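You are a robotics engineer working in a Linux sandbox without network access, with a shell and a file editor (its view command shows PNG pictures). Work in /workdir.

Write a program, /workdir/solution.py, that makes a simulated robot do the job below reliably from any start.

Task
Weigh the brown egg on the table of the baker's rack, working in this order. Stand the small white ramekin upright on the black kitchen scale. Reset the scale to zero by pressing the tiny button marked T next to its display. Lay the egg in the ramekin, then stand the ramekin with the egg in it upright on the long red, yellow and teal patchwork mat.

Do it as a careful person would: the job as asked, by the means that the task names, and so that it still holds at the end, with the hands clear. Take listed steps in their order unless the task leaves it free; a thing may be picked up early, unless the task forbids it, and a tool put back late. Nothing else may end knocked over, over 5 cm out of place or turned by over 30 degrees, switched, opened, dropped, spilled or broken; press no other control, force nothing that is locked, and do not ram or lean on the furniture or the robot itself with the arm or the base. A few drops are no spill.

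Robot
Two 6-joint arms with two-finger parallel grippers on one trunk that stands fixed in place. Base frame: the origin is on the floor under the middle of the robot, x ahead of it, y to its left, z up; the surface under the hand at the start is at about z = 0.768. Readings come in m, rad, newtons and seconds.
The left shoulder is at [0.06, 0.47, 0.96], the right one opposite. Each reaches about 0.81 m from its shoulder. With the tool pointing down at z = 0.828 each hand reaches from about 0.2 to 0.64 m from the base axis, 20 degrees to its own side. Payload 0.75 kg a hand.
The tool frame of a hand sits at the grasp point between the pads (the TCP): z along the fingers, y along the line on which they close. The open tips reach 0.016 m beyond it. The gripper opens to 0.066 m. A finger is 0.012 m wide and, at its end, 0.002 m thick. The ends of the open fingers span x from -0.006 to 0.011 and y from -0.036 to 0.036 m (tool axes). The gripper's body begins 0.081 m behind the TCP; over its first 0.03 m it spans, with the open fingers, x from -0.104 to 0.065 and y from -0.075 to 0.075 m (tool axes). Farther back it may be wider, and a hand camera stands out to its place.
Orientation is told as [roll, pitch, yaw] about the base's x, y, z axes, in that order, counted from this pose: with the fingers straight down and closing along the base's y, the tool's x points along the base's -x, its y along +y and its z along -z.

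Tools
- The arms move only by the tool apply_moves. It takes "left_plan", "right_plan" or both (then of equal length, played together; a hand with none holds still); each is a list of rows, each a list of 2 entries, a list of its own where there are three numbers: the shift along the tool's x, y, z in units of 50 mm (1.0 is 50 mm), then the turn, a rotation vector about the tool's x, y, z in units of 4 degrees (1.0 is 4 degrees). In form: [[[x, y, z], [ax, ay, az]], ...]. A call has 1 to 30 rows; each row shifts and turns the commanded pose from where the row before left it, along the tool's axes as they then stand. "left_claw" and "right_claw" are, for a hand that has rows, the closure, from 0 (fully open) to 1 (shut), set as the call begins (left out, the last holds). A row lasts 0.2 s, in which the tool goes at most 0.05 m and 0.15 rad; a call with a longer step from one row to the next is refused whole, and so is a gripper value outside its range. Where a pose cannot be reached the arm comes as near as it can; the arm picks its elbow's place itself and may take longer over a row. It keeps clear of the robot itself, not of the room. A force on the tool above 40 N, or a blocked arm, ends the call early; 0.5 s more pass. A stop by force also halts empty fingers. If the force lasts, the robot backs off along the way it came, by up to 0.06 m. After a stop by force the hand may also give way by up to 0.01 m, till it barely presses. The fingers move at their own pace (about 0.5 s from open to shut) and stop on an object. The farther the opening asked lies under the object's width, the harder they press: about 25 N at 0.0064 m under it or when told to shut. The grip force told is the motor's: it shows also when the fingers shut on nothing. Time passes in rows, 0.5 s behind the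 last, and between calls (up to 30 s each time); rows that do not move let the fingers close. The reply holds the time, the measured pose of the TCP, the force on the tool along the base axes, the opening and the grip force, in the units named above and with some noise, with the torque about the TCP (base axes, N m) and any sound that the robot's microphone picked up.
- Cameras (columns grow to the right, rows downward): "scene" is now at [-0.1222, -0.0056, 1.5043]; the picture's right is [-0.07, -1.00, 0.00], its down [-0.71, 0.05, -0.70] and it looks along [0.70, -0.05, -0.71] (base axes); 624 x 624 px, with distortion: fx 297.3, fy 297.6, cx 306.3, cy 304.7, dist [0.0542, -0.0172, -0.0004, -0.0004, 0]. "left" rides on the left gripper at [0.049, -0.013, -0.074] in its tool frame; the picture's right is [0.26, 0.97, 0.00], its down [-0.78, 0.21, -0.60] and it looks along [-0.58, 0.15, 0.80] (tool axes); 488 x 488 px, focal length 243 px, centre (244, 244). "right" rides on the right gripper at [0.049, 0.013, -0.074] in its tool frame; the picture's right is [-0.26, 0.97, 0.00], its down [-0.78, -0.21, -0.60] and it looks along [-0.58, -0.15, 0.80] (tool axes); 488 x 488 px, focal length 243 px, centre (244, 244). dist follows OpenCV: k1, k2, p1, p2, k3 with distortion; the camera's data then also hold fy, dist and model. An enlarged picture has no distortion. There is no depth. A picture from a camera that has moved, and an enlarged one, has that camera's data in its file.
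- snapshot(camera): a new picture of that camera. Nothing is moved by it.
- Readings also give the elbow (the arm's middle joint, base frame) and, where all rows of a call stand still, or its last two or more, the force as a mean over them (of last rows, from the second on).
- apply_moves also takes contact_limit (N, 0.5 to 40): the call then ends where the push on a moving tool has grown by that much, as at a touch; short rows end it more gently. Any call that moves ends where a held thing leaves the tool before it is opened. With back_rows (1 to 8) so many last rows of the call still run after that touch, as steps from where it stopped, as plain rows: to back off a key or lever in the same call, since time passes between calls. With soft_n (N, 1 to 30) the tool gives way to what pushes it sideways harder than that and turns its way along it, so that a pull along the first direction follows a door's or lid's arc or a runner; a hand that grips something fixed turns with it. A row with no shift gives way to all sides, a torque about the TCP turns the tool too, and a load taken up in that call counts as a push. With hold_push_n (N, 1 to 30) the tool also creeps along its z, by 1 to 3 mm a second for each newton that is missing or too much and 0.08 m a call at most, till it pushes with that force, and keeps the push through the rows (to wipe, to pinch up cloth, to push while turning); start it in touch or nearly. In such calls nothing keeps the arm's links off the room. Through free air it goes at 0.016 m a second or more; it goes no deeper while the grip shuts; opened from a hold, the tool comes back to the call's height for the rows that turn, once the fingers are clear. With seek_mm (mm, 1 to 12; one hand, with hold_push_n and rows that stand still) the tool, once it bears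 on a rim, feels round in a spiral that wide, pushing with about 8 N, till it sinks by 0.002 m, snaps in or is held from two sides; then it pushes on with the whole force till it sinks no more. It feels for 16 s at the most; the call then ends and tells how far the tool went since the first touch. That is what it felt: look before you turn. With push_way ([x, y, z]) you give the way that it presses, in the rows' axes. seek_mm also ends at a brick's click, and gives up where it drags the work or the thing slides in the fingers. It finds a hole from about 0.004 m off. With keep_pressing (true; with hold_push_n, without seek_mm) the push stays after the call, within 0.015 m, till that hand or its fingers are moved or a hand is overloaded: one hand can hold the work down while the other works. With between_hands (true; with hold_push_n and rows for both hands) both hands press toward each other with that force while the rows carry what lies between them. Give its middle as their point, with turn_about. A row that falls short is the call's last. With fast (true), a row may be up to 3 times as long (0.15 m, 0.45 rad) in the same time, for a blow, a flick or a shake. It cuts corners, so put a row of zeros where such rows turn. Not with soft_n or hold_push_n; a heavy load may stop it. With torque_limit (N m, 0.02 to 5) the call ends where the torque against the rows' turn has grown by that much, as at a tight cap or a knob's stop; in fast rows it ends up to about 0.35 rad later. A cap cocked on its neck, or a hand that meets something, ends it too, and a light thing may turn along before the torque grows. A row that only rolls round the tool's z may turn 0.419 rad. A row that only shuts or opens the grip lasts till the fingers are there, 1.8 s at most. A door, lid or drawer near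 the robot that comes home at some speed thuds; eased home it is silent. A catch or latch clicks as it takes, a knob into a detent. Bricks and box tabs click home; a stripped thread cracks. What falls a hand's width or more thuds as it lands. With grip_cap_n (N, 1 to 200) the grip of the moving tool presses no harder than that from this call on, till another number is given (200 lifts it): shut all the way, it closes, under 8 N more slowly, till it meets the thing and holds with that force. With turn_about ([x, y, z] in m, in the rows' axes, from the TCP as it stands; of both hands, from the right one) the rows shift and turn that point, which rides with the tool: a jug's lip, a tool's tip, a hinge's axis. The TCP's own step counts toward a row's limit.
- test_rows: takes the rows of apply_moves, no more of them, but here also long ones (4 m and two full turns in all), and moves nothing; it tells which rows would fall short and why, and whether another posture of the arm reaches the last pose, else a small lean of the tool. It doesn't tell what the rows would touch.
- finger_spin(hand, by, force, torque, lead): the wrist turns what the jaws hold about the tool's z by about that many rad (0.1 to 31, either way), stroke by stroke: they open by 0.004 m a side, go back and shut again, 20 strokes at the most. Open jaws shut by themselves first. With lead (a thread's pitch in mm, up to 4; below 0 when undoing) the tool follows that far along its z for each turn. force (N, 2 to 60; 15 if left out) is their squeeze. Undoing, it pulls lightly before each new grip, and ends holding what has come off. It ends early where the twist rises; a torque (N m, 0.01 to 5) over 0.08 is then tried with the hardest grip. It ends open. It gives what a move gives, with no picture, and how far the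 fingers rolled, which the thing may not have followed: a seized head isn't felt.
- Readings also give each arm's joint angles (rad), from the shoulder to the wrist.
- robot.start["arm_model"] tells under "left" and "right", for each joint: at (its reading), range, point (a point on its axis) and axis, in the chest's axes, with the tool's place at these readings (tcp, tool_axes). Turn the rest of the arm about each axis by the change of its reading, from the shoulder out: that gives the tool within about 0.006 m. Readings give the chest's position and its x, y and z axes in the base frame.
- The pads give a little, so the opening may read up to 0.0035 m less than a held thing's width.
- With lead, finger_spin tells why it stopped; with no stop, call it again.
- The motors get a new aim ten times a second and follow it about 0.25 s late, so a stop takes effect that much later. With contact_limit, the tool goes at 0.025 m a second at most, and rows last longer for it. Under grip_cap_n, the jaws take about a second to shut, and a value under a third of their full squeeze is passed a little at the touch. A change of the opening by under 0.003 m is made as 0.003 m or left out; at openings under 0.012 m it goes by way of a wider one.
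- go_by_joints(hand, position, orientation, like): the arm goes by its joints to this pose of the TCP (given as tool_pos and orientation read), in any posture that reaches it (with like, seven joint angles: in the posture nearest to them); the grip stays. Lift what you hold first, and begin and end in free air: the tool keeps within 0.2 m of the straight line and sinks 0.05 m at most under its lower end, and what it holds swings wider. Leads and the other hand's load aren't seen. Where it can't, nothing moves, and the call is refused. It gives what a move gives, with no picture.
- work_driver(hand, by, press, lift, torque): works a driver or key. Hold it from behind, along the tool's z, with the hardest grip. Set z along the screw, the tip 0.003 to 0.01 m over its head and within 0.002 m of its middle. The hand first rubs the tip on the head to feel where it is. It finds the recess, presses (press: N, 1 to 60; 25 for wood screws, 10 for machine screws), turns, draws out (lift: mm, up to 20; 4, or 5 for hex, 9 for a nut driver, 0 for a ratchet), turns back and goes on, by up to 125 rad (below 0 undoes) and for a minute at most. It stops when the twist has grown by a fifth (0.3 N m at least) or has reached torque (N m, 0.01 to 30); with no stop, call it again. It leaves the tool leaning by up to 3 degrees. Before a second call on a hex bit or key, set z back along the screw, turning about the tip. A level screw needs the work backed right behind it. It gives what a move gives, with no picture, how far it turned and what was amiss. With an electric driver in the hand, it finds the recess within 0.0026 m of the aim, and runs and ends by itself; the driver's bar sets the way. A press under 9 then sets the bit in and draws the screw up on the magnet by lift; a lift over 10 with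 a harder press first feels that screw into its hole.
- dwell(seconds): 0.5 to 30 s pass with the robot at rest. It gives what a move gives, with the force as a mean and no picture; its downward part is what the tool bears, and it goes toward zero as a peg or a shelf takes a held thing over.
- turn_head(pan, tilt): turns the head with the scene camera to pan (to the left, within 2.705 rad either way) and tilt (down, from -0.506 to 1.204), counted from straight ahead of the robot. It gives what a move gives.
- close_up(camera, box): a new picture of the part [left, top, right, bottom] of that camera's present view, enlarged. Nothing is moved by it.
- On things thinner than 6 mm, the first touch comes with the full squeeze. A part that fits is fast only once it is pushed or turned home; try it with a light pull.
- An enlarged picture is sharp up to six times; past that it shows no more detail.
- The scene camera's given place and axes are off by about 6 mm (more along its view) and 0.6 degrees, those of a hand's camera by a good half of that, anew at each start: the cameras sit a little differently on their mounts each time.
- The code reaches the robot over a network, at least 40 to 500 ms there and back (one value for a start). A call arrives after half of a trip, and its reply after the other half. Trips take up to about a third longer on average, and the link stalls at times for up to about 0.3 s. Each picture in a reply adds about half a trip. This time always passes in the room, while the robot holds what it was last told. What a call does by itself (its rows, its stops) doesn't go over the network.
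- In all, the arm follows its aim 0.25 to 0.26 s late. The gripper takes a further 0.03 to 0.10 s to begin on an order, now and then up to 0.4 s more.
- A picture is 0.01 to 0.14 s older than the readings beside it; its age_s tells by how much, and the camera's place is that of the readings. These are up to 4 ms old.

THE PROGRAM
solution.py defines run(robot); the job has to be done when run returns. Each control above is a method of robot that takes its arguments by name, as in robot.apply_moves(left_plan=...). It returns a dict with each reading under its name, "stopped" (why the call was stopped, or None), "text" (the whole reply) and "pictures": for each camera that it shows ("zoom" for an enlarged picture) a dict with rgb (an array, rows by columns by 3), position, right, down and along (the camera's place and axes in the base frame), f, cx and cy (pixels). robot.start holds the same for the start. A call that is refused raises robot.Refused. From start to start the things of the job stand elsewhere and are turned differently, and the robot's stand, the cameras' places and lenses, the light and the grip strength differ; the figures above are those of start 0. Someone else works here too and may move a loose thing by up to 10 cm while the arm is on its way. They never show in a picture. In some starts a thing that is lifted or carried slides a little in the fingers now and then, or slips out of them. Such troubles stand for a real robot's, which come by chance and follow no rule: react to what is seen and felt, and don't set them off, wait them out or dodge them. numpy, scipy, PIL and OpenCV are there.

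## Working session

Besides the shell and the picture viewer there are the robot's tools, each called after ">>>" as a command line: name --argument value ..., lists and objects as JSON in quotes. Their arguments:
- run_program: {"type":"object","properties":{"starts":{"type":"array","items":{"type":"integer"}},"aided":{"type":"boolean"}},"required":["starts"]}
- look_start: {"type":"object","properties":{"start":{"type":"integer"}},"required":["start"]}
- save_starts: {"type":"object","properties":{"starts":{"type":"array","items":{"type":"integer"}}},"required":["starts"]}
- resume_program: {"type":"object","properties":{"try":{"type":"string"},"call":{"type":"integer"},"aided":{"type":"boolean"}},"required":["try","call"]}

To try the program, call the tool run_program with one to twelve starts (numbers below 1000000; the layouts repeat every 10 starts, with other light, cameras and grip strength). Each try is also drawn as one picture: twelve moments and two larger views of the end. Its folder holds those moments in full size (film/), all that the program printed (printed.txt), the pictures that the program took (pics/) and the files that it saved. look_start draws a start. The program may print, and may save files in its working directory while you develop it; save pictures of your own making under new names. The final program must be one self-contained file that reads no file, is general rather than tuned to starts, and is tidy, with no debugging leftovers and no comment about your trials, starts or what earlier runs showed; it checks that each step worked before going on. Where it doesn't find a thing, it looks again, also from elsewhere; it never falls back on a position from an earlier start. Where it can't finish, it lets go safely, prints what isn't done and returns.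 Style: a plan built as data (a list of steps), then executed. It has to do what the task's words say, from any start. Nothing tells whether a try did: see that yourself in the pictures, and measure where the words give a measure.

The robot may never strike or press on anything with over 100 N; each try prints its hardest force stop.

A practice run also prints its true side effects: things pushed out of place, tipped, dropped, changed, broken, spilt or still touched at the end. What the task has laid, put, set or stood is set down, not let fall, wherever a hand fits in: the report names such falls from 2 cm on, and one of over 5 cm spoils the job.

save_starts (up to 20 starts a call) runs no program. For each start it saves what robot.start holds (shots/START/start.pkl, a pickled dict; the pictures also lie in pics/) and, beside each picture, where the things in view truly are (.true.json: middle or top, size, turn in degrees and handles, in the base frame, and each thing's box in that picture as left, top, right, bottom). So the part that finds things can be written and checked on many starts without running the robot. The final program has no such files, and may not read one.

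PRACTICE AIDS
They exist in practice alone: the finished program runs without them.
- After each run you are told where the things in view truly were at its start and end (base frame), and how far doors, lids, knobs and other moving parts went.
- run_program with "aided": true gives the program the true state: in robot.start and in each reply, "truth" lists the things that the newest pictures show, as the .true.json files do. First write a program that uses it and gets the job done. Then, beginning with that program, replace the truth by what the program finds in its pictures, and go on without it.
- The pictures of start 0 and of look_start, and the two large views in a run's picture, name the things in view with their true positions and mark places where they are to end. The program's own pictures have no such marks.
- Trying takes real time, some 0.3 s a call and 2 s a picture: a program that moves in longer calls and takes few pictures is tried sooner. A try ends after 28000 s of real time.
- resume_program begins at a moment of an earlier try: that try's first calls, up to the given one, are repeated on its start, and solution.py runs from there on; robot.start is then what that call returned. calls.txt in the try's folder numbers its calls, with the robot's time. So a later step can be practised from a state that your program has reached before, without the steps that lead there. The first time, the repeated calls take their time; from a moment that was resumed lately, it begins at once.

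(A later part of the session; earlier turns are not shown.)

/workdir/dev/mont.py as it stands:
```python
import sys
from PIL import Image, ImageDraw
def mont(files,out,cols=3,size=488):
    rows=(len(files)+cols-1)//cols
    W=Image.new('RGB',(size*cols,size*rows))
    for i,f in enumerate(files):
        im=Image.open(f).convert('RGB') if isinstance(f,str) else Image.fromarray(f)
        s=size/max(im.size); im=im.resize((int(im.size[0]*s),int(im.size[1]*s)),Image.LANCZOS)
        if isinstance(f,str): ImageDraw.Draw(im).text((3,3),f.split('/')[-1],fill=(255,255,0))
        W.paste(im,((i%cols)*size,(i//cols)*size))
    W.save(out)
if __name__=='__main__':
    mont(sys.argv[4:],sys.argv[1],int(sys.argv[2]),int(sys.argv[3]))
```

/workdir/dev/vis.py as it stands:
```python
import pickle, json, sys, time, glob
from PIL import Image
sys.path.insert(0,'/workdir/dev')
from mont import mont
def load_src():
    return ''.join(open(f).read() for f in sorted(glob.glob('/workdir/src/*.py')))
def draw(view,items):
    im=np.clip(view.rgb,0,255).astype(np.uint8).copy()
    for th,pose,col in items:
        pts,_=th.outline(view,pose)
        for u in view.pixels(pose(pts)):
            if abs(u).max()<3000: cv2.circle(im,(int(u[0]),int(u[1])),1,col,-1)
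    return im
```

```bash
cd /workdir && cat src/3_arm.py src/4_scene.py
```

```text
# ---------------------------------------------------------------------------- moving

def finger(opening, side):
    """Points on the outside of one finger, in the tool's axes."""
    return np.array([[x, side * (opening / 2 + y), TIP[2] - back]
                     for back in (0, 0.004, 0.008, 0.012, 0.016, 0.022, 0.035, 0.05)
                     for x in (-0.003 - 0.336 * back, TIP[0], 0.007 + 0.206 * back)
                     for y in (0.05 * back, 0.0014 + 0.43 * back)])


def knuckle(opening, side):
    profile = [(-0.02, -0.035), (0.024, -0.037), (0.031, -0.045),
               (0.031, -0.06), (0.02, -0.081), (-0.03, -0.081)]
    return np.array([[x, side * (opening / 2 + y), z] for x, z in profile for y in (0.004, 0.027)])


GRIPPER_BODY = np.vstack([grid([-0.03, 0.03], np.linspace(-0.075, 0.075, 5), [-0.081, -0.11]),
                          grid([0.065], [-0.028, 0.002], [-0.074, -0.095]),
                          grid([-0.104, -0.06], [-0.022, 0.022], [-0.09, -0.14]),
                          grid([-0.035, 0.035], [-0.035, 0.035], [-0.16, -0.23])])


def gripper(opening):
    parts = [part(opening, side) for part in (finger, knuckle) for side in (-1, 1)]
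    return np.vstack(parts + [GRIPPER_BODY])


class Arm:
    """An arm whose soft joints trail their command and read a little wrong.

    A joint sticks until its command is ahead by some play, so the commands lead the path.
    error holds the offsets of the six joints and a shift, from the read pose to the true one.
    """
    play = np.array([2.7, 22, 6.5, 2.5, 3.7, 3.5]) / 1000

    def __init__(self, robot, side):
        self.robot, self.side, self.reply = robot, side, robot.start
        model = robot.start["arm_model"][side]
        points = np.array(model["point"] + [model["tcp"]]) + robot.start["chest position"]
        self.shoulder = points[1]
        self.upper, self.fore, self.hand = length(points[[3, 5, 7]] - points[[1, 3, 5]])
        self.error = np.zeros(9)
        self.bias = np.zeros(6)
        self.squeeze = FULL_SQUEEZE
        self.command = self.reading = self.read(robot.start)
        self.shoulder_end = self.joints(self.reading)[1] + model["range"][1][1] - model["at"][1]

    def read(self, reply):
        angles = Rotation.from_euler("xyz", reply[self.side + "_orientation"])
        return Pose(np.array(reply[self.side + "_tool_pos"]), angles.as_matrix() @ pointing(0, 0))

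    def place(self, joints):
        waist, shoulder, elbow = joints[:3]
        upper = turn(waist * Z) @ turn(shoulder * Y)
        fore = upper @ turn(elbow * Y)
        hand = fore @ turn(joints[3] * Z) @ turn(joints[4] * Y) @ turn(joints[5] * Z)
        links = self.upper * upper + self.fore * fore + self.hand * hand
        return Pose(self.shoulder + links[:, 2], hand)

    def joints(self, pose):
        wrist = pose.p - self.hand * pose.R[:, 2] - self.shoulder
        cosine = (wrist @ wrist - self.upper ** 2 - self.fore ** 2) / (2 * self.upper * self.fore)
        elbow = np.arccos(np.clip(cosine, -1, 1))
        shoulder = (np.arctan2(length(wrist[:2]), wrist[2])
                    - np.arctan2(self.fore * np.sin(elbow), self.upper + self.fore * np.cos(elbow)))
        hand = (turn(heading(wrist) * Z) @ turn((shoulder + elbow) * Y)).T @ pose.R
        return np.array([heading(wrist), shoulder, elbow, heading(hand[:, 2]),
                         np.arccos(np.clip(hand[2, 2], -1, 1)), np.arctan2(hand[2, 1], -hand[2, 0])])

    def true_pose(self, error):
        return self.place(self.joints(self.reading) + error[:6]).shifted(error[6:])

    def joints_for(self, pose):
        """What the joints will read when the tool truly stands at the pose."""
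        return self.joints(pose.shifted(-self.error[6:])) - self.error[:6]

    @property
    def pose(self):
        return self.true_pose(self.error)

    @property
    def opening(self):
        return self.reply[self.side + "_gripper_width"]

    def strain(self, pose):
        """A cost that soars as the elbow or the wrist straightens or a joint nears its end."""
        _, shoulder, elbow, roll, pitch, spin = self.joints_for(pose)
        room = np.maximum([self.shoulder_end + 0.01 - shoulder, elbow, pitch], 0.002)
        return (np.sum((np.array([0.05, 0.75, 0.4]) / room) ** [2, 4, 4])
                + (pitch / 1.9) ** 8 + (roll / 1.9) ** 8 + (spin / 2.3) ** 8)

    def sag(self, joints):
        """How far the joints rest from their command when friction holds nothing."""
        _, shoulder, elbow, _, pitch, _ = joints
        return self.bias + [0, 0.005 + 0.027 * np.sin(shoulder), 0.0075, 0,
                            0.0036 * np.sin(shoulder + elbow + pitch), 0]

    def send(self, commands, opening=None):
        """Run the commanded poses as rows. A call that ends early raises Trouble."""
        rows = []
        for command in commands:
            for pose in between(self.command, command, 0.048, 0.145):
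                step = self.command.inverse() @ pose
                rows.append([(step.p / 0.05).tolist(), (turn_vector(step.R) / (4 * DEG)).tolist()])
                self.command = pose
        options = {"grip_cap_n": self.squeeze}
        if opening is not None:
            options[self.side + "_claw"] = float(np.clip(1 - opening / OPEN, 0, 1))
        for first in range(0, len(rows), 30):
            self.reply = self.robot.apply_moves(**{self.side + "_plan": rows[first:first + 30]}, **options)
            self.reading = self.read(self.reply)
            reason = self.reply["stopped"] or next((key for key in self.reply if "out of reach" in key), None)
            if reason:
                joints = self.joints(self.reading)
                self.command = self.place(joints - self.sag(joints))
                raise Trouble(f"the {self.side} arm stopped: {reason}")

    def follow(self, path, opening=None, learn=True):
        """Go along a path of true poses, and come to rest with the joints amid their play."""
        joints = self.joints(self.reading)
        lead = self.joints(self.command) - joints + self.sag(joints)
        commands = []
        for pose in path:
            step = self.joints_for(pose) - joints
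            if joints[4] + step[4] < min(0.12, joints[4] - 0.01):
                raise Trouble("the wrist would straighten on the way")
            joints = joints + step
            lead = np.clip(lead + step * self.play / 0.0012, -self.play, self.play)
            commands.append(self.place(joints - self.sag(joints) + lead))
        self.send(commands + commands[-1:] * 3 + [self.place(joints - self.sag(joints))], opening)
        if learn:
            miss = np.clip(self.joints(self.reading) - joints, -0.006, 0.006)
            self.bias += 0.35 * miss * (abs(lead) == self.play)

    def go(self, goal, step=0.02, opening=None, learn=True):
        self.follow(between(self.pose, goal, step, 5 * step), opening, learn)

    def settle(self, goal, tolerance, step=0.02, opening=None):
        """Go to the goal, and mend what is left over."""
        self.go(goal, step, opening)
        for _ in range(4):
            if length(self.pose.p - goal.p) < tolerance:
                return
            self.go(Pose(goal.p, self.pose.R), 0.004)
        if length(self.pose.p - goal.p) > tolerance + 0.004:
            raise Trouble("the hand doesn't get to its place")

    def realign(self, goal):
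        """Command a pose in free air outright; at first and after a stop, the command is only guessed."""
        self.bias[:] = 0
        joints = self.joints_for(goal)
        self.command = self.place(joints - self.sag(joints))
        angles = Rotation.from_matrix(self.command.R @ pointing(0, 0).T).as_euler("xyz")
        self.reply = self.robot.go_by_joints(hand=self.side, position=self.command.p.tolist(),
                                             orientation=angles.tolist(),
                                             like=list(self.robot.start[self.side + "_joint angles"]))
        self.reading = self.read(self.reply)
        if self.reply["stopped"]:
            raise Trouble(f"the {self.side} arm stopped: {self.reply['stopped']}")

    def shut(self):
        """Shut the fingers, and return the opening that they come to."""
        self.send([self.command], 0)
        return self.opening


# ---------------------------------------------------------------------------- keeping track

def spread(shift, height, tilt, yaw):
    return np.array([shift, shift, height, tilt, tilt, yaw])


JOINT_SPREAD = np.array([0.5, 0.5, 0.5, 2.0, 2.0, 2.0]) * DEG
HAND_SPREAD = np.r_[JOINT_SPREAD, 0.015, 0.012, 0.004]
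MOUNT_SPREAD = spread(0.004, 0.004, 0.007, 0.007)
TABLE_AREA = grid(np.arange(0.2, 0.9, 0.004), np.arange(-0.55, 0.55, 0.004))


def finger_edges(opening):
    """Points along the edges of both fingertips, and the way that each edge runs."""
    points, ways = [], []
    for side in (-1, 1):
        front, back = (np.array([x, side * opening / 2, TIP[2]]) for x in (0.007, -0.0029))
        for start, way in [(front, back - front), (back, 0.02 * np.array([-0.336, side * 0.087, -1])),
                           (front + side * 0.0014 * Y, 0.02 * np.array([0.206, side * 0.429, -1]))]:
            points += [start + share * way for share in np.linspace(0.15, 0.85, 12)]
            ways += [unit(way)] * 12
    return np.array(points), np.array(ways)


class Scene:
    """Where the things are. One Kalman filter joins their poses and the hand's error.

    A held thing has the pose grip in the tool's axes; an egg in the ramekin has the pose
    nested in the ramekin's.
    """

    def __init__(self, robot, arm):
        self.robot, self.arm = robot, arm
        self.scale, self.ramekin, self.egg = self.things = [Scale(), Ramekin(), Egg()]
        self.mat, self.rack = Mat(), Rack()
        self.held = self.grip = self.nested = self.head = None
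        self.told_mount = self.mount = (arm.reading.inverse()
                                        @ View.told_pose(robot.start["pictures"][arm.side]))
        self.mount_agreement, self.darkest = 0.4, np.inf
        self.head_gains, self.hand_gains = white_balance(robot.start["pictures"]["scene"]), np.ones(3)
        self.tried = []
        self.doubt = np.diag(np.r_[HAND_SPREAD, np.ones(18)] ** 2)
        self.looked_from = arm.joints(arm.reading)

    def slot(self, thing):
        first = 9 + 6 * self.things.index(thing)
        return slice(first, first + 6)

    def others(self, thing):
        return [other for other in (self.ramekin, self.egg) if other is not thing and other.pose]

    @property
    def missing(self):
        return [thing for thing in [self.mat, self.rack] + self.things if not thing.pose]

    def carry_along(self):
        if self.held:
            self.held.pose = self.arm.pose @ self.grip
        if self.nested and self.ramekin.pose:
            self.egg.pose = self.ramekin.pose @ self.nested

    def relocate(self, thing, pose, shift):
        """Take a new pose for a thing, good to about shift, and forget what was known of it."""
        thing.pose, slot = pose, self.slot(thing)
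        height, tilt = (0.0005, 0.003) if thing.lies_level(pose) else (0.0015, 0.1)
        self.doubt[slot] = self.doubt[:, slot] = 0
        self.doubt[slot, slot] = np.diag(spread(shift, height, tilt, thing.yaw_spread) ** 2)
        if thing is self.egg and self.over_ramekin(pose.p):
            self.nested = Pose(NEST, self.ramekin.pose.R.T @ pose.R)
        self.carry_along()

    def distrust_hand(self):
        self.doubt[:9, :9] += np.diag((HAND_SPREAD / 2) ** 2)

    # What stands on what.

    def astride(self, thing, pose):
        """Whether this is the ramekin, leaning from the scale's edge. It can't lean elsewhere."""
        return (thing is self.ramekin and not thing.lies_level(pose) and self.scale.pose
                and -RAMEKIN_R - 0.01 < self.scale.margin(pose.p) < 0.015)

    def floors(self, thing, pose):
        """The heights at which a thing may rest, highest first, each with a test of the place."""
        if self.astride(thing, pose):
            return [(TABLE_Z + RAMEKIN_R * np.sin(pose.lean), lambda point: True)]
        floors = [(TABLE_Z, lambda point: True)]
        if thing is not self.scale:
            if self.mat.pose:
                floors.append((self.mat.rests_at, lambda point: self.mat.margin(point) > -RAMEKIN_R))
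            if self.scale.pose:
                floors.append((self.scale.rests_at, lambda point: self.scale.margin(point) > 0))
        if thing is self.egg and self.ramekin.pose:
            floors.append((self.ramekin.pose(NEST)[2] - EGG_B, self.over_ramekin))
        return [(height + thing.rests_at - TABLE_Z, test) for height, test in floors[::-1]]

    def over_ramekin(self, point):
        return self.ramekin.pose and length(flat(point - self.ramekin.pose(NEST))) < 0.015

    def rested(self, thing, pose, eye=None):
        """The pose at which the thing rests on something: right below, or as seen from the eye."""
        eye = pose.p + Z if eye is None else eye
        axes = pose.R if thing is self.egg or self.astride(thing, pose) else turn(pose.yaw * Z)
        for height, test in self.floors(thing, pose):
            point = eye + (pose.p - eye) * (height - eye[2]) / (pose.p[2] - eye[2])
            if test(point):
                return Pose(point, axes)

    def release(self):
        """Note that the held thing has come to rest right below the hand."""
        self.carry_along()
        thing, self.held = self.held, None
        self.relocate(thing, self.rested(thing, thing.pose), 0.004)

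    # The head camera.

    def aim_head(self, pan):
        self.robot.turn_head(pan=pan, tilt=0.85)
        self.head = View(self.robot.snapshot(camera="scene")["pictures"]["scene"], self.head_gains)

    def head_view(self, point, zoom):
        size = np.array(self.head.free.shape[::-1])
        half = size.min() / zoom / 2
        centre = np.clip(self.head.pixels(point), half, size - half)
        box = np.r_[centre - half, centre + half].round().astype(int).tolist()
        return View(self.robot.close_up(camera="scene", box=box)["pictures"]["zoom"], self.head_gains)

    def overview(self):
        return self.head_view(np.array([0.52, 0, TABLE_Z]), 1.8)

    def find_furniture(self, view, things):
        for thing in things:
            sighting = thing.find(view)
            thing.pose = sighting.pose if sighting else thing.pose

    def survey(self):
        """Find the things anew. The scale, the ramekin or the egg has no pose afterwards if it isn't seen."""
        self.find_furniture(self.overview(), [self.mat, self.rack])
        view_at = lru_cache()(lambda y: self.head_view(np.array([0.5, y, TABLE_Z]), 3.1))
        for thing in self.things:
            if thing is self.egg and self.ramekin.pose:
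                if self.check_nest(self.head_view(self.ramekin.pose.p, 6)):
                    break
            if not any(self.confirm(thing, view) or self.search(thing, view)
                       for view in map(view_at, (0.12, -0.25, 0.4))):
                thing.pose = None

    def check_nest(self, view):
        """Whether the egg is in the ramekin."""
        if self.ramekin.looks_filled(view):
            self.nested = self.nested or Pose(NEST, turn(np.pi / 2 * Y))
            self.carry_along()
        elif self.nested:
            self.nested = self.egg.pose = None
        return self.nested

    def confirm(self, thing, view):
        """Whether the thing is still where it was thought to be."""
        if not thing.pose:
            return False
        others, slot = self.others(thing), self.slot(thing)
        sighting = thing.refine(view, thing.pose, spread(0.006, 0.006, 0.01, 0.1), others)
        self.doubt[slot, slot] += np.diag(spread(0.002, 0, 0, 0.01) ** 2)
        return (thing.credible(view, sighting, others) and sighting.support > 0.6
                and length(sighting.pose.p - thing.pose.p) < 0.008)

    def search(self, thing, view, shift=0.005):
        """Look for the thing all over the table."""
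        area = TABLE_AREA
        if self.rack.pose:
            points = np.c_[area, np.full(len(area), TABLE_Z + 0.02)]
            area = area[(self.rack.distance(points) > 0) & (self.rack.table_margin(points) > -0.02)]
        sighting = thing.search(view, area, self.others(thing) if thing is self.egg else ())
        if sighting:
            self.relocate(thing, self.rested(thing, sighting.pose, view.camera.p), shift)
        return sighting

    def check_on(self, base):
        """Look at the scale or the mat past the arm, and note it if it clearly stands elsewhere."""
        if base is self.mat:
            sighting = base.find(self.overview())
            if sighting and length(sighting.pose.p - base.pose.p) > 0.02:
                base.pose = sighting.pose
            return
        view = self.head_view(base.pose.p, 3.1)
        sighting = base.search(view, TABLE_AREA[length(TABLE_AREA - base.pose.p[:2]) < 0.16])
        if sighting and sighting.support > 0.85:
            pose = self.rested(base, sighting.pose, view.camera.p)
            if length(pose.p - base.pose.p) > 0.02:
                self.relocate(base, pose, 0.005)

    def display_reads_zero(self):
        """True or False, or None if the display can't be read."""
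        view = self.head_view(self.scale.pose.p, 6)
        sighting = self.scale.track(view, 0.02, spread(0.02, 0.001, 0.001, 0.1))
        return sighting and self.scale.reads_zero(view, sighting.pose)

    # The hand camera.

    def hand_picture(self, box=None):
        side = self.arm.side
        picture = (self.robot.close_up(camera=side, box=box)["pictures"]["zoom"] if box
                   else self.robot.snapshot(camera=side)["pictures"][side])
        self.arm.reading = View.told_pose(picture) @ self.told_mount.inverse()
        return picture

    def calibrate(self):
        """Fit the camera's place on the gripper to the open fingertips, dark against the robot's platform.

        A lit face can be as light as the platform, so each pixel counts at its darkest so far.
        """
        picture = self.hand_picture([110, 70, 370, 330])
        self.hand_gains = white_balance(picture)
        view = View(picture, self.hand_gains, self.told_mount)
        view.rgb = self.darkest = np.minimum(self.darkest, 120 * view.rgb / np.median(view.rgb))
        points, ways = finger_edges(OPEN)
        middles = np.repeat([finger(OPEN, side).mean(0) for side in (-1, 1)], len(points) // 2, 0)
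        ground, change = tinted(0.65 * np.median(view.rgb), (-2, 2), (-2, 2)), np.zeros(6)
        for reach in (36, 24, 14, 8, 4, 3):
            camera = self.told_mount.nudged(change)
            pixels = view.pixels(points, camera)
            normals = unit(view.pixels(points + 0.001 * ways, camera) - pixels)[:, ::-1] * [1, -1]
            normals *= np.sign(np.sum(normals * (view.pixels(middles, camera) - pixels), 1))[:, None]
            pixels, found = find_edges(view, pixels, normals, reach, ground)
            edges = Edges(points[found], pixels[found], normals[found])

            def misses(values):
                return edges.misses(view, Pose(np.zeros(3)), self.told_mount.nudged(values))

            change, _ = robust_fit(misses, change, np.diag((3 / MOUNT_SPREAD) ** 2), reach / 3)
        agreement = np.sum(abs(misses(change)) < 1.5) / len(points)
        if agreement > self.mount_agreement:
            self.mount, self.mount_agreement = self.told_mount.nudged(change), agreement
        return agreement > 0.94

    def hand_view(self):
        view = View(self.hand_picture(), self.hand_gains, self.mount)
        for side, part in product((-1, 1), (finger, knuckle)):
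            view.cover(part(self.arm.opening, side))
        view.camera = self.arm.pose @ self.mount
        self.carry_along()
        return view

    def search_by_hand(self):
        view = self.hand_view()
        self.find_furniture(view, [thing for thing in (self.mat, self.rack) if not thing.pose])
        for thing in self.things:
            if not thing.pose and self.search(thing, view, 0.02) and thing is self.ramekin:
                self.check_nest(view)

    def look(self, reach=0.035):
        """Take a picture with the hand camera, learn from it, and return the things that it shows."""
        view = self.hand_view()
        joints = self.arm.joints(self.arm.reading)
        drift = min(0.03 + 0.4 * length(joints - self.looked_from), 0.5) * np.r_[JOINT_SPREAD, [0.003] * 3]
        self.doubt[:9, :9] += np.diag(drift ** 2)
        self.looked_from = joints
        seen = [self.held] if self.held and self.check_grip(view) else []
        for thing in self.things:
            carried = thing is self.held or (thing is self.egg and self.nested)
            if not carried and self.locate(thing, view, reach):
                seen.append(thing)
                view.camera = self.arm.pose @ self.mount
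        return seen

    def check_grip(self, view):
        sighting = self.held.track(view, 0.012, spread(0.006, 0.006, 0.15, 0.15), self.others(self.held))
        if sighting:
            self.grip = self.arm.pose.inverse() @ sighting.pose
            self.carry_along()
        return sighting

    def ramekin_came_along(self, before):
        """Whether the rim by the fingers has kept its place in the picture, rather than in the room."""
        after = self.hand_view()
        mouth = self.ramekin.pose(np.vstack([circle(r, RAMEKIN_H) for r in np.arange(0.012, RAMEKIN_R, 0.003)]))
        mouth = mouth[before.shows(before.pixels(mouth)) & after.shows(after.pixels(mouth))]
        near = mouth[np.argsort(length(mouth - self.arm.pose(TIP)))[:100]]
        was = before.brownness(before.pixels(near))
        came, stayed = (np.corrcoef(was, after.brownness(view.pixels(near)))[0, 1] for view in (before, after))
        return came > stayed

    def locate(self, thing, view, reach):
        turns = np.sqrt(np.diag(self.doubt)[self.slot(thing)][3:] + 0.04 ** 2)
        sighting = thing.track(view, reach, np.r_[[0.02] * 3, turns], self.others(thing))
        if not sighting:
            return False
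        if sighting.pose.R[:, 0] @ thing.pose.R[:, 0] < 0:
            thing.pose = Pose(thing.pose.p, thing.pose.R @ turn(np.pi * Z))
        if self.fuse(thing, view, sighting.pose, sigmas=3.2):
            return True
        self.relocate(thing, self.rested(thing, sighting.pose), 0.03)
        return self.fuse(thing, view, sighting.pose, sigmas=5)

    def fuse(self, thing, view, seen, sigmas):
        """Correct the hand and the things by one sighting, unless that would be too big a surprise."""
        slot = self.slot(thing)
        points, normals = thing.outline(view, seen)
        clear = thing.unhidden(view, seen(points), self.others(thing))
        edges = Edges(points[clear], view.pixels(seen(points[clear])), normals[clear])

        def misses(values):
            camera = self.arm.true_pose(self.arm.error + values[:9]) @ self.mount
            return edges.misses(view, thing.pose.nudged(values[slot]), camera) / 3

        information = np.linalg.inv(self.doubt)
        change, known = robust_fit(misses, np.zeros(len(information)), information, 1000)
        if change @ information @ change > sigmas ** 2:
            return False
        self.doubt = np.linalg.inv(known)
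        self.arm.error += change[:9]
        for each in self.things:
            each.pose = each.pose and each.pose.nudged(change[self.slot(each)])
        self.carry_along()
        return True

    # Room to move.

    def crowding(self, points, berth, spared=()):
        """A cost that soars as a cloud of points comes nearer than berth to anything."""
        spared = [*spared, self.held]
        if self.nested and self.ramekin in spared:
            spared.append(self.egg)
        ground = TABLE_Z + MAT_H * (self.mat.margin(points) > -RAMEKIN_R if self.mat.pose else 0)
        gaps = [points[..., 2] - ground] + ([self.rack.distance(points) - 0.006] if self.rack.pose else [])
        gaps += [thing.distance(points) for thing in self.things if thing.pose and thing not in spared]
        return sum((berth / np.maximum(gap.min(-1), 0.001)) ** 3 for gap in gaps)

    def effort(self, pose, opening, spared=()):
        """The cost of working at a pose, with room to rise from it. What was tried before costs more."""
        points = pose(np.vstack([gripper(opening), GRIPPER_BODY + 0.025 * pose.R[2] - 0.025 * Z]))
        again = sum(np.exp(-(length(pose.p - old.p) / 0.03) ** 2) * max(pose.R[:, 1] @ old.R[:, 1], 0) ** 12
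                    for old in self.tried)
        return self.arm.strain(pose) + self.crowding(points, 0.009, spared) + 6 * again

    def standoff(self, goal):
        """A pose back from the goal, to look from; nearer where the shelf is in the way."""
        poses = [goal.shifted(0.025 * Z - back * goal.R[:, 2]) for back in (0.05, 0.04, 0.03, 0.025)]
        return next((pose for pose in poses if self.rack.distance(pose(GRIPPER_BODY)).min() > 0.025), poses[-1])

    def route(self, goal, berth):
        """The easiest of some paths to the goal, each rising just enough to keep a berth."""
        arm, start = self.arm, self.arm.pose
        shape = np.vstack([gripper(arm.opening)] + ([self.grip(self.held.hull[::5])] if self.held else []))
        middle, lifts = start.toward(goal, 0.5), np.arange(0, 0.1, 0.004)
        dip = min(start.p[2], goal.p[2]) - middle.p[2]
        detours = np.vstack([np.zeros(3), dip * Z, circle(0.06, dip, 6), circle(0.13, dip, 6)])
        by_joints = arm.place((arm.joints_for(start) + arm.joints_for(goal)) / 2).R
        routes = []
        attitudes = [middle.R] if self.held is self.ramekin else [middle.R, by_joints]
        for detour, axes in product(detours, attitudes):
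            via = Pose(middle.p + detour, axes)
            path = [start] + between(start, via, 0.018, 0.12) + between(via, goal, 0.018, 0.12)
            costs = np.array([self.crowding(pose(shape) + lifts[:, None, None] * Z, berth) for pose in path])
            least = lifts[(costs + 2 * lifts / berth).argmin(1)]
            apart = abs(np.subtract.outer(*[np.arange(len(path))] * 2))
            rise = (least - 0.012 * apart).max(1)
            path = [pose.shifted(height * Z) for pose, height in zip(path, rise)]
            worst = max(arm.strain(pose) + self.crowding(pose(shape), berth / 2) for pose in path[1:])
            jerk = abs(np.diff([arm.joints_for(pose) for pose in path], axis=0)).max()
            routes.append((worst + (jerk / 0.6) ** 4 + 100 * rise.max() + 15 * length(flat(detour)), path))
            if routes[-1][0] < 1.5 + arm.strain(start) + arm.strain(goal):
                break
        cost, path = min(routes, key=lambda route: route[0])
        if cost > 200:
            raise Trouble("there is no free way")
        return between(start, path[0], 0.01, 0.1) + path[1:-1] + between(path[-1], goal, 0.01, 0.1)
```

```bash
cd /workdir && cat src/5_job.py src/6_plan.py; cat build.sh; cat dev/exposure.py
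```

```text
# ---------------------------------------------------------------------------- doing

PARKING = {"left": Pose(np.array([0.25, 0.33, 0.99]), pointing(-30 * DEG, 0)),
           "right": Pose(np.array([0.25, -0.42, 1.02]), pointing(0, 0))}
OVER_PLATFORM = np.array([0.02, 0.16, 0.95])
FINGERTIP_VIEWS = [Pose(OVER_PLATFORM - 0.03 * turn(azimuth * Z) @ X, pointing(azimuth, -15 * DEG))
                   for azimuth in np.array([-95, -15, -175, -55]) * DEG]
LOOKOUTS = [Pose(np.array([0.37, y, 0.95]), pointing(azimuth * DEG, tilt * DEG))
            for y, azimuth, tilt in [(0.28, 0, 10), (0.12, -10, 10), (0.08, -80, 25)]]
WALL_R = (RAMEKIN_R + RAMEKIN_INNER_R) / 2
EGG_HOLD = TIP - 0.007 * Z
EGG_FORCE = 10
EGG_SKEW = 25 * DEG


def cheapest(options, what, last=None):
    """The best of some (cost, pose) pairs, unless even that is too hard. It stays near the last choice."""
    if last:
        options = [(cost + 3 * pose.angle_to(last) ** 2, pose) for cost, pose in options]
    cost, pose = min(options, key=lambda option: option[0], default=(np.inf, None))
    if cost > 150:
        raise Trouble(f"there is no way to {what}")
    return pose


def close_by(pose, other):
    return length(pose.p - other.p) < 0.02 and pose.angle_to(other) < 20 * DEG


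def holding(axes, point, at):
    """The tool pose with these axes that brings a point of the tool to a place."""
    return Pose(at - axes @ point, axes)


class Job:
    def __init__(self, robot):
        self.arm, self.spare = Arm(robot, "left"), Arm(robot, "right")
        self.scene = Scene(robot, self.arm)
        self.scale, self.ramekin, self.egg = self.scene.things
        self.prepared = False
        self.taken_from = None
        self.presses = 0
        self.tared = self.weighed = False

    def prepare(self):
        self.spare.go(PARKING["right"], 0.035)
        self.arm.realign(self.arm.pose)
        for pose in FINGERTIP_VIEWS:
            self.arm.go(pose, 0.035, OPEN)
            if self.scene.calibrate():
                break
        self.arm.go(PARKING["left"], 0.035)
        self.scene.aim_head(0.0)
        self.prepared = True

    # How far the job has got.

    def take_stock(self):
        """Find everything, if need be from other places, and read the scale."""
        scene = self.scene
        scene.survey()
        for pan in (0.3, -0.3, 0.0):
            if scene.missing:
                scene.aim_head(pan)
                scene.survey()
        if scene.missing:
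            for pose in LOOKOUTS:
                if scene.missing:
                    self.travel(pose, OPEN)
                    scene.search_by_hand()
            self.park()
        if scene.missing:
            raise Trouble(f"the {scene.missing[0].name} isn't found")
        if not self.ramekin_on_scale():
            if not scene.nested:
                self.presses, self.tared = 0, False
        elif self.presses and not self.weighed:
            zero = scene.display_reads_zero()
            if scene.nested:
                self.weighed = self.tared and zero is not True
            else:
                self.tared = zero is True

    def ramekin_on_scale(self):
        spot = self.scale.pose.local(self.ramekin.pose.p) - PAN
        return self.weighed or abs(spot[:2]).max() < PAN_HALF - RAMEKIN_R

    def scale_tared(self):
        return self.tared

    def egg_weighed(self):
        return self.weighed and self.scene.nested

    def ramekin_on_mat(self):
        return self.scene.mat.margin(self.ramekin.pose.p) > 0.005

    # Moves that all steps share.

    def outward(self, point):
        return heading(point - self.arm.shoulder)

    def travel(self, goal, opening=None):
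        """Go by a free way. A load may slip out, so it is carried low, and the egg lowest."""
        scene = self.scene
        berth = 0.02 if not scene.held else 0.011 if scene.held is self.egg or scene.nested else 0.016
        self.arm.follow(scene.route(goal, berth), opening)

    def park(self):
        self.travel(PARKING["left"])

    def see(self, thing):
        """Look at a thing with the hand camera, and return how far it is from where it was thought.

        A full hand follows a thing that has been moved; an empty one leaves it to a new survey.
        """
        scene = self.scene
        place, before = thing.pose.p, self.arm.pose.local(thing.pose.p)
        seen = thing in scene.look() or (scene.held and thing in scene.look(0.12))
        if not seen or (not scene.held and length(thing.pose.p - place) > 0.02):
            raise Trouble(f"the {thing.name} isn't where it was")
        return length(self.arm.pose.local(thing.pose.p) - before)

    def close_in(self, thing, options, opening, height):
        """Bring the hand to a height above the best pose that options gives, and return that pose."""
        what = f"get at the {thing.name}"
        goal = cheapest(options(), what)
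        try:
            for _ in range(4):
                self.travel(self.scene.standoff(goal), OPEN)
                self.see(thing)
                last, goal = goal, cheapest(options(), what, goal)
                offset = goal.p - thing.pose.p
                if close_by(goal, last):
                    self.arm.settle(goal.shifted(height * Z), 0.003, opening=opening)
                    if self.see(thing) < 0.008:
                        return Pose(thing.pose.p + offset, goal.R)
            raise Trouble(f"the {thing.name} doesn't stay put")
        finally:
            self.scene.tried.append(goal)

    def take(self, thing, force, widths):
        """Shut the fingers, lift a little, and make sure that the thing came along."""
        arm, scene = self.arm, self.scene
        self.taken_from = thing.pose
        arm.squeeze = force
        arm.shut()
        scene.held, scene.grip = thing, arm.pose.inverse() @ thing.pose
        if widths[0] < arm.opening < widths[1]:
            arm.settle(arm.pose.shifted(0.014 * Z), 0.004, 0.005)
        if not widths[0] < arm.opening < widths[1]:
            self.let_go()
            raise Trouble(f"the {thing.name} isn't in the fingers")
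        scene.look()

    def let_go(self, slack=0.007):
        """Open no wider than needed, sparing an egg beside the finger, and draw the hand up."""
        arm, scene = self.arm, self.scene
        beside_egg = scene.held is self.ramekin and scene.nested
        low = arm.pose.shifted(0.002 * self.off_wall(arm.pose) if beside_egg else 0)
        scene.release()
        arm.go(low, opening=np.clip(arm.opening + slack, 0.015, OPEN), learn=False)
        arm.squeeze = FULL_SQUEEZE
        if beside_egg:
            self.waggle_free(low)
        arm.go(low.shifted(0.03 * Z), 0.006)

    def waggle_free(self, low):
        """Rise a little. If the ramekin comes along, a finger is wedged beside the egg, and is waggled out."""
        arm, scene = self.arm, self.scene
        standing = scene.hand_view()
        for _ in range(4):
            arm.settle(low.shifted(0.018 * Z), 0.004, 0.006)
            if not scene.ramekin_came_along(standing):
                return
            tips = low.shifted(0.009 * Z) @ Pose(TIP)
            for angle in np.array([0, 10, -10, 10, -10, 0]) * DEG:
                arm.go(tips @ Pose(np.zeros(3), turn(angle * Y)) @ Pose(-TIP), 0.01, learn=False)
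        scene.held = self.ramekin
        raise Trouble("the ramekin sticks to the fingers")

    def placings(self, grip, places, spared):
        """Ways to bring a held thing to any of the (cost, point) places, keeping its lean to the tool."""
        level = grip.inverse()
        azimuth = heading(np.cross(level.R[:, 1], Z))
        for (cost, point), swing in product(places, np.arange(-45, 46, 15) * DEG):
            pose = Pose(point, turn((self.outward(point) + swing - azimuth) * Z)) @ level
            yield cost + swing ** 2 + self.scene.effort(pose, 0.02, spared), pose

    # After trouble.

    def put_down(self, where_it_was):
        """Set down what is held, where it was taken or else right below."""
        arm, scene, thing = self.arm, self.scene, self.scene.held
        if where_it_was:
            self.travel((self.taken_from @ scene.grip.inverse()).shifted(0.014 * Z))
        scene.carry_along()
        drop = thing.pose.p - scene.rested(thing, thing.pose).p
        arm.go(arm.pose.shifted(-drop - 0.002 * Z), 0.004, learn=False)
        self.let_go()

    def withdraw(self):
        """Draw the hand back from the rack without a plan, as when there seems to be no free way."""
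        pose = self.arm.pose
        clear = pose.shifted(np.clip(TABLE_Z + 0.1 - pose.p[2], 0, 0.03) * Z)
        self.arm.go(clear, 0.008, learn=False)
        back = clear.p + 0.06 * unit(flat(self.arm.shoulder - pose.p))
        self.arm.go(Pose(back, pose.toward(PARKING["left"], 0.15).R), 0.015, learn=False)

    def recover(self, refused):
        """Get the hand empty and parked."""
        arm, scene = self.arm, self.scene
        scene.distrust_hand()
        for attempt in range(4):
            try:
                if scene.held and arm.shut() < 0.003:
                    self.let_go()
                if scene.held:
                    self.put_down(where_it_was=attempt == 0)
                if attempt or arm.pose.p[2] < TABLE_Z + 0.07:
                    self.withdraw()
                if length(arm.pose.p - PARKING["left"].p) > 0.1:
                    self.park()
                arm.realign(PARKING["left"])
                return
            except (Trouble, refused) as trouble:
                print("While making room:", trouble)

    # The ramekin.

    def places_on(self, base):
        """Where the ramekin may stand on the scale or on the mat, as (cost, point) pairs."""
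        if base is self.scale:
            spots = np.vstack([np.zeros(3), circle(0.015, count=4)])
            return [(60 * length(spot), base.pose(PAN + spot)) for spot in spots]
        spots = base.pose(grid(np.arange(-0.19, 0.2, 0.01), [-0.012, 0, 0.012], [0]))
        spots = spots[np.argsort(length(spots - self.arm.shoulder))[:18]]
        return [((0.028 / max(base.margin(spot), 0.001)) ** 4, spot) for spot in spots]

    def rim_grasp(self, azimuth, tilt, side, depth):
        axes = pointing(azimuth - self.ramekin.pose.yaw, tilt)
        wall = side * WALL_R * axes[:, 1] + (RAMEKIN_H - depth / 2) * Z
        return self.ramekin.pose @ holding(axes, TIP - depth / 2 / np.cos(tilt) * Z, wall)

    def off_wall(self, pose):
        """The way along the closing line that leads out of the ramekin."""
        return unit((pose.p - self.ramekin.pose.p) @ pose.R[:, 1] * pose.R[:, 1])

    def rim_grasps(self, places, depth):
        """Grasps of the wall, costed for the places too; with the egg inside, those beside the egg are best."""
        ramekin = self.ramekin
        for tilt, side in product(np.arange(0, 46, 5) * DEG, (-1, 1)):
            grip = self.rim_grasp(0, tilt, side, depth).inverse() @ ramekin.pose
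            later = min(cost for cost, _ in self.placings(grip, places, [ramekin]))
            for swing in np.arange(-100, 101, 10) * DEG:
                pose = self.rim_grasp(self.outward(ramekin.pose.p) + swing, tilt, side, depth)
                cost = later + swing ** 2 / 2 + 2 * tilt ** 2 + self.scene.effort(pose, 0.03, [ramekin])
                if self.scene.nested:
                    gap = self.egg.distance(pose(finger(0.012, -side))).min()
                    cost += (max(0.002 - gap, 0) / 0.0012) ** 2
                yield cost, pose

    def take_ramekin(self, bound_for):
        arm, scene, ramekin = self.arm, self.scene, self.ramekin
        places = self.places_on(getattr(scene, bound_for))
        depth, opening, tolerance = (0.011, 0.021, 0.0015) if scene.nested else (0.018, 0.032, 0.003)
        grasp = self.close_in(ramekin, lambda: self.rim_grasps(places, depth), opening, 0.032)
        arm.settle(grasp.shifted((depth + 0.006) * Z), tolerance, 0.004)
        arm.go(grasp, 0.003, learn=False)
        self.take(ramekin, FULL_SQUEEZE, (0.003, 0.014))
        if scene.grip.local(TIP)[2] > RAMEKIN_H - 0.0035:
            raise Trouble("the fingers have too little of the rim")

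    def stand_ramekin(self, on):
        arm, scene, base = self.arm, self.scene, getattr(self.scene, on)

        def choose(last):
            options = self.placings(scene.grip, self.places_on(base), [])
            return cheapest(options, f"stand the ramekin on the {on}", last)

        goal = choose(None)
        for _ in range(4):
            self.travel(goal.shifted(0.014 * Z))
            scene.check_on(base)
            scene.look()
            last, goal = goal, choose(goal)
            if close_by(goal, last):
                break
        else:
            raise Trouble(f"the {on} doesn't stay put")
        arm.settle(goal.shifted(0.008 * Z), 0.003, 0.01)
        arm.go(goal.shifted(-0.004 * Z), 0.003, learn=False)
        self.let_go(0.007 if scene.nested else 0.02)

    # The button.

    def button_touches(self):
        button = self.scale.pose(BUTTON)
        for swing, tilt in product(np.arange(-60, 61, 15) * DEG, np.arange(0, 31, 5) * DEG):
            pose = holding(pointing(self.outward(button) + swing, tilt), TIP, button)
            yield swing ** 2 + 8 * tilt ** 2 + self.scene.effort(pose, 0, [self.scale]), pose

    def press_tare(self):
        """Press with the shut fingertips, and harder each time that the display hasn't gone to zero."""
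        arm = self.arm
        touch = self.close_in(self.scale, self.button_touches, 0.05, 0.02)
        arm.shut()
        arm.settle(touch.shifted(0.006 * Z), 0.0012, 0.005)
        self.presses += 1
        arm.go(touch.shifted(-0.008 * (1 + min(self.presses, 4)) * Z), 0.003, learn=False)
        arm.go(touch.shifted(0.025 * Z), 0.008, learn=False)

    # The egg.

    def egg_releases(self, grip):
        """Ways to hold the egg in the ramekin's mouth. It is as long as that is wide, so it must slant.

        The hand leans back only a little, or the egg would hide the ramekin from its camera.
        """
        nest = self.ramekin.pose.p + NEST
        for swing, tilt in product(np.arange(-45, 46, 15) * DEG, np.arange(-10, 46, 5) * DEG):
            pose = holding(pointing(self.outward(nest) + swing, tilt), grip.p, nest)
            slant = np.arcsin(abs((pose @ grip).R[2, 0]))
            cost = ((slant - 45 * DEG) / (8 * DEG)) ** 2 + 4 * swing ** 2 + 2 * tilt ** 2
            yield cost + self.scene.effort(pose, 0.05, [self.ramekin, self.egg]), pose

    def egg_grasps(self):
        """Across the egg's waist if that can be reached, else askew, in order to fetch it nearer."""
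        egg = self.egg
        far = length(egg.pose.p - self.arm.shoulder) > 0.74
        for tilt in (np.arange(40, 61, 2.5) if far else np.arange(0, 61, 5)) * DEG:
            grip = holding(pointing(0, tilt), EGG_HOLD, np.zeros(3)).inverse()
            later = min(cost for cost, _ in self.egg_releases(grip))
            for skew, short in product(np.arange(-180, 180, 7.5) * DEG, (0, 0.003, 0.006) if far else (0,)):
                if abs(wrap(egg.pose.yaw + skew - self.outward(egg.pose.p))) < 100 * DEG:
                    askew, stagger = abs(wrap(skew, np.pi)), abs(np.sin(2 * skew))
                    hold = EGG_HOLD + (short - 0.004 * stagger * np.sin(tilt)) * Z + short / 2 * X
                    pose = holding(pointing(egg.pose.yaw + skew, tilt), hold, egg.pose.p)
                    cost = 8 * stagger ** 2 + (short / 0.0015) ** 2 + (later if askew < EGG_SKEW else 20)
                    yield cost + 2 * tilt ** 2 + self.scene.effort(pose, OPEN, [egg]), pose

    def take_egg(self):
        for _ in range(3):
            grasp = self.close_in(self.egg, self.egg_grasps, OPEN, 0.025)
            self.arm.settle(grasp, 0.002, 0.005)
            self.scene.look()
            self.take(self.egg, EGG_FORCE, (0.034, 0.061))
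            if self.arm.opening < 2 * EGG_B + 0.004:
                return
            self.fetch_egg()
        raise Trouble("the egg can't be taken by its waist")

    def egg_berths(self):
        """Ways to lay the held egg on a free part of the table, end-on to the arm."""
        scene, grip = self.scene, self.scene.grip
        level = turn(-self.egg.pose.yaw * Z) @ self.arm.pose.R
        level = turn(np.cross((level @ grip.R)[:, 0], X)) @ level
        spots = np.c_[TABLE_AREA, np.full(len(TABLE_AREA), self.egg.rests_at)][::7]
        room = np.min([scene.rack.table_margin(spots), scene.rack.distance(spots) - 0.02,
                       -self.scale.margin(spots), -scene.mat.margin(spots) - RAMEKIN_R + 0.02], 0)
        costs = ((0.05 / np.maximum(room, 0.001)) ** 4 + 10 * length(spots - self.egg.pose.p)
                 + ((length(spots - self.arm.shoulder) - 0.63) / 0.03) ** 2)
        for i, swing, end, roll in product(np.argsort(costs)[:40:4], np.arange(-45, 46, 15) * DEG, (0, np.pi),
                                           np.arange(-30, 31, 15) * DEG):
            axes = turn((self.outward(spots[i]) + swing + end) * Z) @ turn(roll * X) @ level
            pose = holding(axes, grip.p, spots[i])
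            yield costs[i] + 8 * swing ** 2 + roll ** 2 + scene.effort(pose, OPEN), pose

    def fetch_egg(self):
        goal = cheapest(self.egg_berths(), "lay the egg down nearer")
        self.travel(goal.shifted(0.012 * Z))
        self.arm.go(goal.shifted(-0.002 * Z), 0.003, learn=False)
        self.let_go(0.02)

    def egg_over_ramekin(self, axes):
        """The pose with the held egg in the ramekin's mouth and the fingertips just above the rim.

        Opened inside the ramekin, the fingers would wedge.
        """
        pose = holding(axes, self.scene.grip.p, self.ramekin.pose(NEST))
        lowest = pose(gripper(self.arm.opening))[:, 2].min()
        return pose.shifted((self.ramekin.pose.p[2] + RAMEKIN_H - lowest) * Z)

    def lay_egg(self):
        arm = self.arm
        for _ in range(3):
            axes = cheapest(self.egg_releases(self.scene.grip), "lay the egg in the ramekin").R
            self.travel(self.egg_over_ramekin(axes).shifted(0.032 * Z))
            if self.see(self.ramekin) < 0.015:
                break
        arm.settle(self.egg_over_ramekin(axes).shifted(0.022 * Z), 0.0015, 0.008)
        self.see(self.ramekin)
        if not self.ramekin_on_scale():
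            raise Trouble("the ramekin has left the scale")
        arm.settle(self.egg_over_ramekin(axes), 0.002, 0.003)
        self.scene.look()
        self.let_egg_go()

    def let_egg_go(self):
        """Open a little, rise, and open wider. Fingers that can't are wedged in the ramekin, and try again."""
        arm = self.arm
        low, opening = arm.pose, arm.opening + 0.007
        self.scene.release()
        for _ in range(4):
            arm.go(low, opening=opening, learn=False)
            arm.go(low.shifted(0.014 * Z), 0.005)
            arm.go(arm.pose, opening=opening + 0.01, learn=False)
            if arm.opening > opening + 0.008:
                break
            opening = min(arm.opening, opening) - 0.004
            arm.go(low, 0.004, learn=False)
        arm.squeeze = FULL_SQUEEZE
        arm.go(low.shifted(0.03 * Z), 0.006)


# ---------------------------------------------------------------------------- the plan

class Step(NamedTuple):
    words: str
    actions: list
    done: Callable


PLAN = [
    Step("stand the ramekin on the scale",
         [(Job.take_ramekin, "scale"), (Job.stand_ramekin, "scale")], Job.ramekin_on_scale),
    Step("reset the scale to zero",
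         [(Job.press_tare,)], Job.scale_tared),
    Step("lay the egg in the ramekin",
         [(Job.take_egg,), (Job.lay_egg,)], Job.egg_weighed),
    Step("stand the ramekin with the egg on the mat",
         [(Job.take_ramekin, "mat"), (Job.stand_ramekin, "mat")], Job.ramekin_on_mat),
]
ROUNDS = 14


def run(robot):
    """Look, do the first step that isn't done, and look again, until all are done."""
    job = Job(robot)
    undone = PLAN
    for rounds_left in reversed(range(ROUNDS)):
        try:
            if not job.prepared:
                job.prepare()
            job.take_stock()
            undone = list(dropwhile(lambda step: step.done(job), PLAN))
            if not undone or not rounds_left:
                break
            print("Next:", undone[0].words)
            for action, *arguments in undone[0].actions:
                action(job, *arguments)
            job.park()
        except (Trouble, robot.Refused) as trouble:
            print("Trouble:", trouble)
            job.recover(robot.Refused)
    print("Not done: " + "; ".join(step.words for step in undone) if undone else "All steps are done.")
#!/bin/sh
# usage: build.sh [dev run file]
cd /workdir
if [ -n "$1" ]; then cat src/*.py dev/log.py "$1" > solution.py; else cat src/*.py > solution.py; fi
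python3 -m py_compile solution.py
# usage: exposure.py srcdir gain... : first survey of every stored start, with the pictures brightened
import sys,re,os
exec(open('/workdir/dev/vis.py').read()); exec(''.join(open(f).read() for f in sorted(glob.glob(sys.argv[1]+'/*.py'))))
cv2.setNumThreads(1)
EGG=[(.595,.117),(.486,-.009),(.494,.013),(.568,.052),(.601,.046),(.6,.011),(.653,.009),(.463,.119),(.622,.076),(.69,.09)]
RAM=[(.506,.101),(.36,.022),(.357,.011),(.408,.065),(.471,.06),(.358,.011),(.38,.01),(.363,.118),(.461,.071),(.413,.073)]
SC=[(.434,.26),(.384,.16),(.384,.16),(.384,.21),(.434,.21),(.334,.16),(.384,.16),(.384,.26),(.434,.21),(.434,.21)]
def pic(f,k):
    p=json.load(open(f)); p['rgb']=np.clip(np.array(Image.open(f[:-4]+'png').convert('RGB'))*k,0,255); return p
seen={}
for d in sorted(glob.glob('/workdir/runs/0*')):
    s=int(d.split('start')[1]); z=[f for f in sorted(glob.glob(d+'/pics/*zoom.json')) if json.load(open(f))['position'][2]>1.4]
    if len(z)>2 and os.path.exists(d+'/pics/000_scene.json') and d[14:17]>='015' and d[14:17] not in('039','040') and s not in seen: seen[s]=(d,z)
def one(s,k):
    d,z=seen[s]; sc=Scene.__new__(Scene); sc.scale,sc.ramekin,sc.egg=sc.things=[Scale(),Ramekin(),Egg()]; sc.mat,sc.rack=Mat(),Rack()
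    sc.held=sc.nested=None; sc.doubt=np.eye(27); g=white_balance(pic(d+'/pics/000_scene.json',k))
    sc.find_furniture(View(pic(z[0],k),g),[sc.mat,sc.rack]); v=View(pic(z[1],k),g); bad=[]
    for t,T in zip(sc.things,(SC,RAM,EGG)):
        sc.search(t,v)
        if not t.pose: bad.append('no '+t.name)
        elif length(t.pose.p[:2]-T[s%10])>.04: bad.append('FALSE '+t.name)
    bad+=['no '+t.name for t in (sc.mat,sc.rack) if not t.pose]
    if sc.scale.pose and sc.scale.reads_zero(v,sc.scale.pose) is False: bad.append('nonzero')
    return bad
def level(s):
    d,z=seen[s]; v=View(pic(z[0],1),np.ones(3)); return float(np.median(v.colours(v.pixels(np.c_[grid(np.linspace(.0,.1,5),np.linspace(-.1,.1,5)),np.full(25,.76)]))))
if __name__=='__main__':
    L={s:level(s) for s in seen}; print(len(L),'levels',np.percentile(list(L.values()),[0,5,25,50,75,95,100]).round(), sorted(L,key=L.get)[-6:])
    for a in sys.argv[2:]:
        res={s:one(s,1 if a=='1' else float(a)/L[s]) for s in seen if a=='1' or L[s]<float(a) or float(a)<100}
        print(a,len(res),{s:b for s,b in res.items() if b},flush=True)
```

```bash
cd /workdir && ls runs | tail -15; d=$(ls -d runs/041*141); cat $d/printed.txt; ls $d; ls $d/pics | wc -l; cat $d/calls.txt | cut -c1-160 | tail -150 | head -130; cat dev/looks.py | head -40
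```

```text
038_start132
038_start137
038_start138
039_start137
040_start137
041_start140
041_start141
041_start142
041_start143
041_start144
041_start145
041_start146
041_start147
041_start148
041_start149
Next: stand the ramekin on the scale
Next: reset the scale to zero
Next: lay the egg in the ramekin
Next: stand the ramekin with the egg on the mat
Trouble: the fingers have too little of the rim
Next: stand the ramekin with the egg on the mat
Trouble: the fingers have too little of the rim
Next: stand the ramekin with the egg on the mat
Trouble: the fingers have too little of the rim
Next: stand the ramekin with the egg on the mat
Trouble: the ramekin isn't in the fingers
Next: stand the ramekin with the egg on the mat
All steps are done.
calls.txt
film
film.png
pics
printed.txt
solution.py
148
32 65.0 s snapshot
33 67.4 s apply_moves
34 67.5 s snapshot
35 68.8 s apply_moves
36 70.8 s apply_moves
37 72.4 s apply_moves
38 74.1 s apply_moves
39 75.7 s apply_moves
40 78.7 s apply_moves
41 80.9 s apply_moves
42 86.2 s apply_moves
43 86.3 s close_up
44 86.8 s close_up
45 87.0 s close_up
46 88.4 s close_up
47 95.7 s apply_moves
48 95.8 s snapshot
49 99.0 s apply_moves
50 99.1 s snapshot
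51 101.8 s apply_moves
52 103.5 s apply_moves
53 103.6 s snapshot
54 106.2 s apply_moves
55 108.2 s apply_moves
56 108.3 s snapshot
57 112.2 s apply_moves
58 112.3 s snapshot
59 114.1 s apply_moves
60 115.7 s apply_moves
61 115.8 s snapshot
62 118.7 s apply_moves
63 118.8 s snapshot
64 121.2 s apply_moves
65 123.2 s apply_moves
66 125.3 s apply_moves
67 127.3 s apply_moves
68 133.0 s apply_moves
69 133.1 s close_up
70 133.5 s close_up
71 133.7 s close_up
72 133.9 s close_up
73 140.7 s apply_moves
74 141.0 s snapshot
75 144.5 s apply_moves
76 144.6 s snapshot
77 147.0 s apply_moves
78 149.6 s apply_moves
79 150.6 s apply_moves
80 152.7 s apply_moves
81 152.8 s snapshot
82 153.7 s apply_moves
83 155.7 s apply_moves
84 157.9 s apply_moves
85 159.5 s apply_moves
86 159.6 s snapshot
87 161.6 s apply_moves
88 161.7 s snapshot
89 163.6 s apply_moves
90 168.9 s apply_moves
91 169.7 s go_by_joints
92 169.8 s close_up
93 170.3 s close_up
94 170.6 s close_up
95 179.1 s apply_moves
96 179.3 s snapshot
97 183.3 s apply_moves
98 183.3 s snapshot
99 185.7 s apply_moves
100 188.5 s apply_moves
101 189.5 s apply_moves
102 191.5 s apply_moves
103 191.6 s snapshot
104 192.4 s apply_moves
105 194.5 s apply_moves
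106 196.7 s apply_moves
107 198.3 s apply_moves
108 198.4 s snapshot
109 200.4 s apply_moves
110 200.5 s snapshot
111 202.3 s apply_moves
112 208.6 s apply_moves
113 209.4 s go_by_joints
114 209.5 s close_up
115 209.9 s close_up
116 210.2 s close_up
117 217.6 s apply_moves
118 217.7 s snapshot
119 221.9 s apply_moves
120 222.0 s snapshot
121 224.3 s apply_moves
122 226.8 s apply_moves
123 227.8 s apply_moves
124 229.8 s apply_moves
125 229.9 s snapshot
126 230.8 s apply_moves
127 232.8 s apply_moves
128 235.2 s apply_moves
129 236.9 s apply_moves
130 237.0 s snapshot
131 239.1 s apply_moves
132 239.2 s snapshot
133 241.1 s apply_moves
134 246.8 s apply_moves
135 247.6 s go_by_joints
136 247.7 s close_up
137 248.2 s close_up
138 248.5 s close_up
139 255.3 s apply_moves
140 255.4 s snapshot
141 259.3 s apply_moves
142 259.5 s snapshot
143 261.8 s apply_moves
144 263.4 s apply_moves
145 265.0 s apply_moves
146 267.6 s apply_moves
147 268.6 s apply_moves
148 270.2 s apply_moves
149 270.3 s snapshot
150 272.3 s apply_moves
151 272.4 s snapshot
152 274.3 s apply_moves
153 279.6 s apply_moves
154 280.4 s go_by_joints
155 280.5 s close_up
156 281.0 s close_up
157 281.2 s close_up
158 289.4 s apply_moves
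159 289.5 s snapshot
160 294.1 s apply_moves
161 294.1 s snapshot
# usage: looks.py run out.png cols size call... : replay, and draw the beliefs after the looks at these calls
import sys
exec(open('/workdir/dev/vis.py').read())
RUN,OUT,COLS,SIZE=sys.argv[1:5]; CALLS=[int(a) for a in sys.argv[5:]]
exec(open(RUN+'/solution.py').read().replace("open('trace.txt', 'w')","open('/tmp/trace.txt','w')"))
print=lambda *a,**k: None
ims=[]; _hv2=Scene.hand_view; _lk=Scene.look
def hv(s):
    s._v=_hv2(s); return s._v
def lk(s,*a):
    r=_lk(s,*a)
    if s.robot.i in CALLS:
        v=s._v; v.camera=s.arm.pose@s.mount
        im=draw(v,[(t,t.pose,(0,255,0) if t in r else (255,0,255)) for t in s.things if t.pose and v.depth(t.pose.p)>0.02])
        cv2.putText(im,str(s.robot.i),(5,20),0,.7,(255,255,0),2)
        f=f'/tmp/l{len(ims)}.png'; Image.fromarray(im).save(f); ims.append(f)
        if s.robot.i==max(CALLS): raise Replay.End()
    return r
Scene.hand_view=hv; Scene.look=lk
try: run(Replay(RUN))
except Replay.End: pass
import subprocess; subprocess.run(['python3','/workdir/dev/mont.py',OUT,COLS,SIZE]+ims)
```

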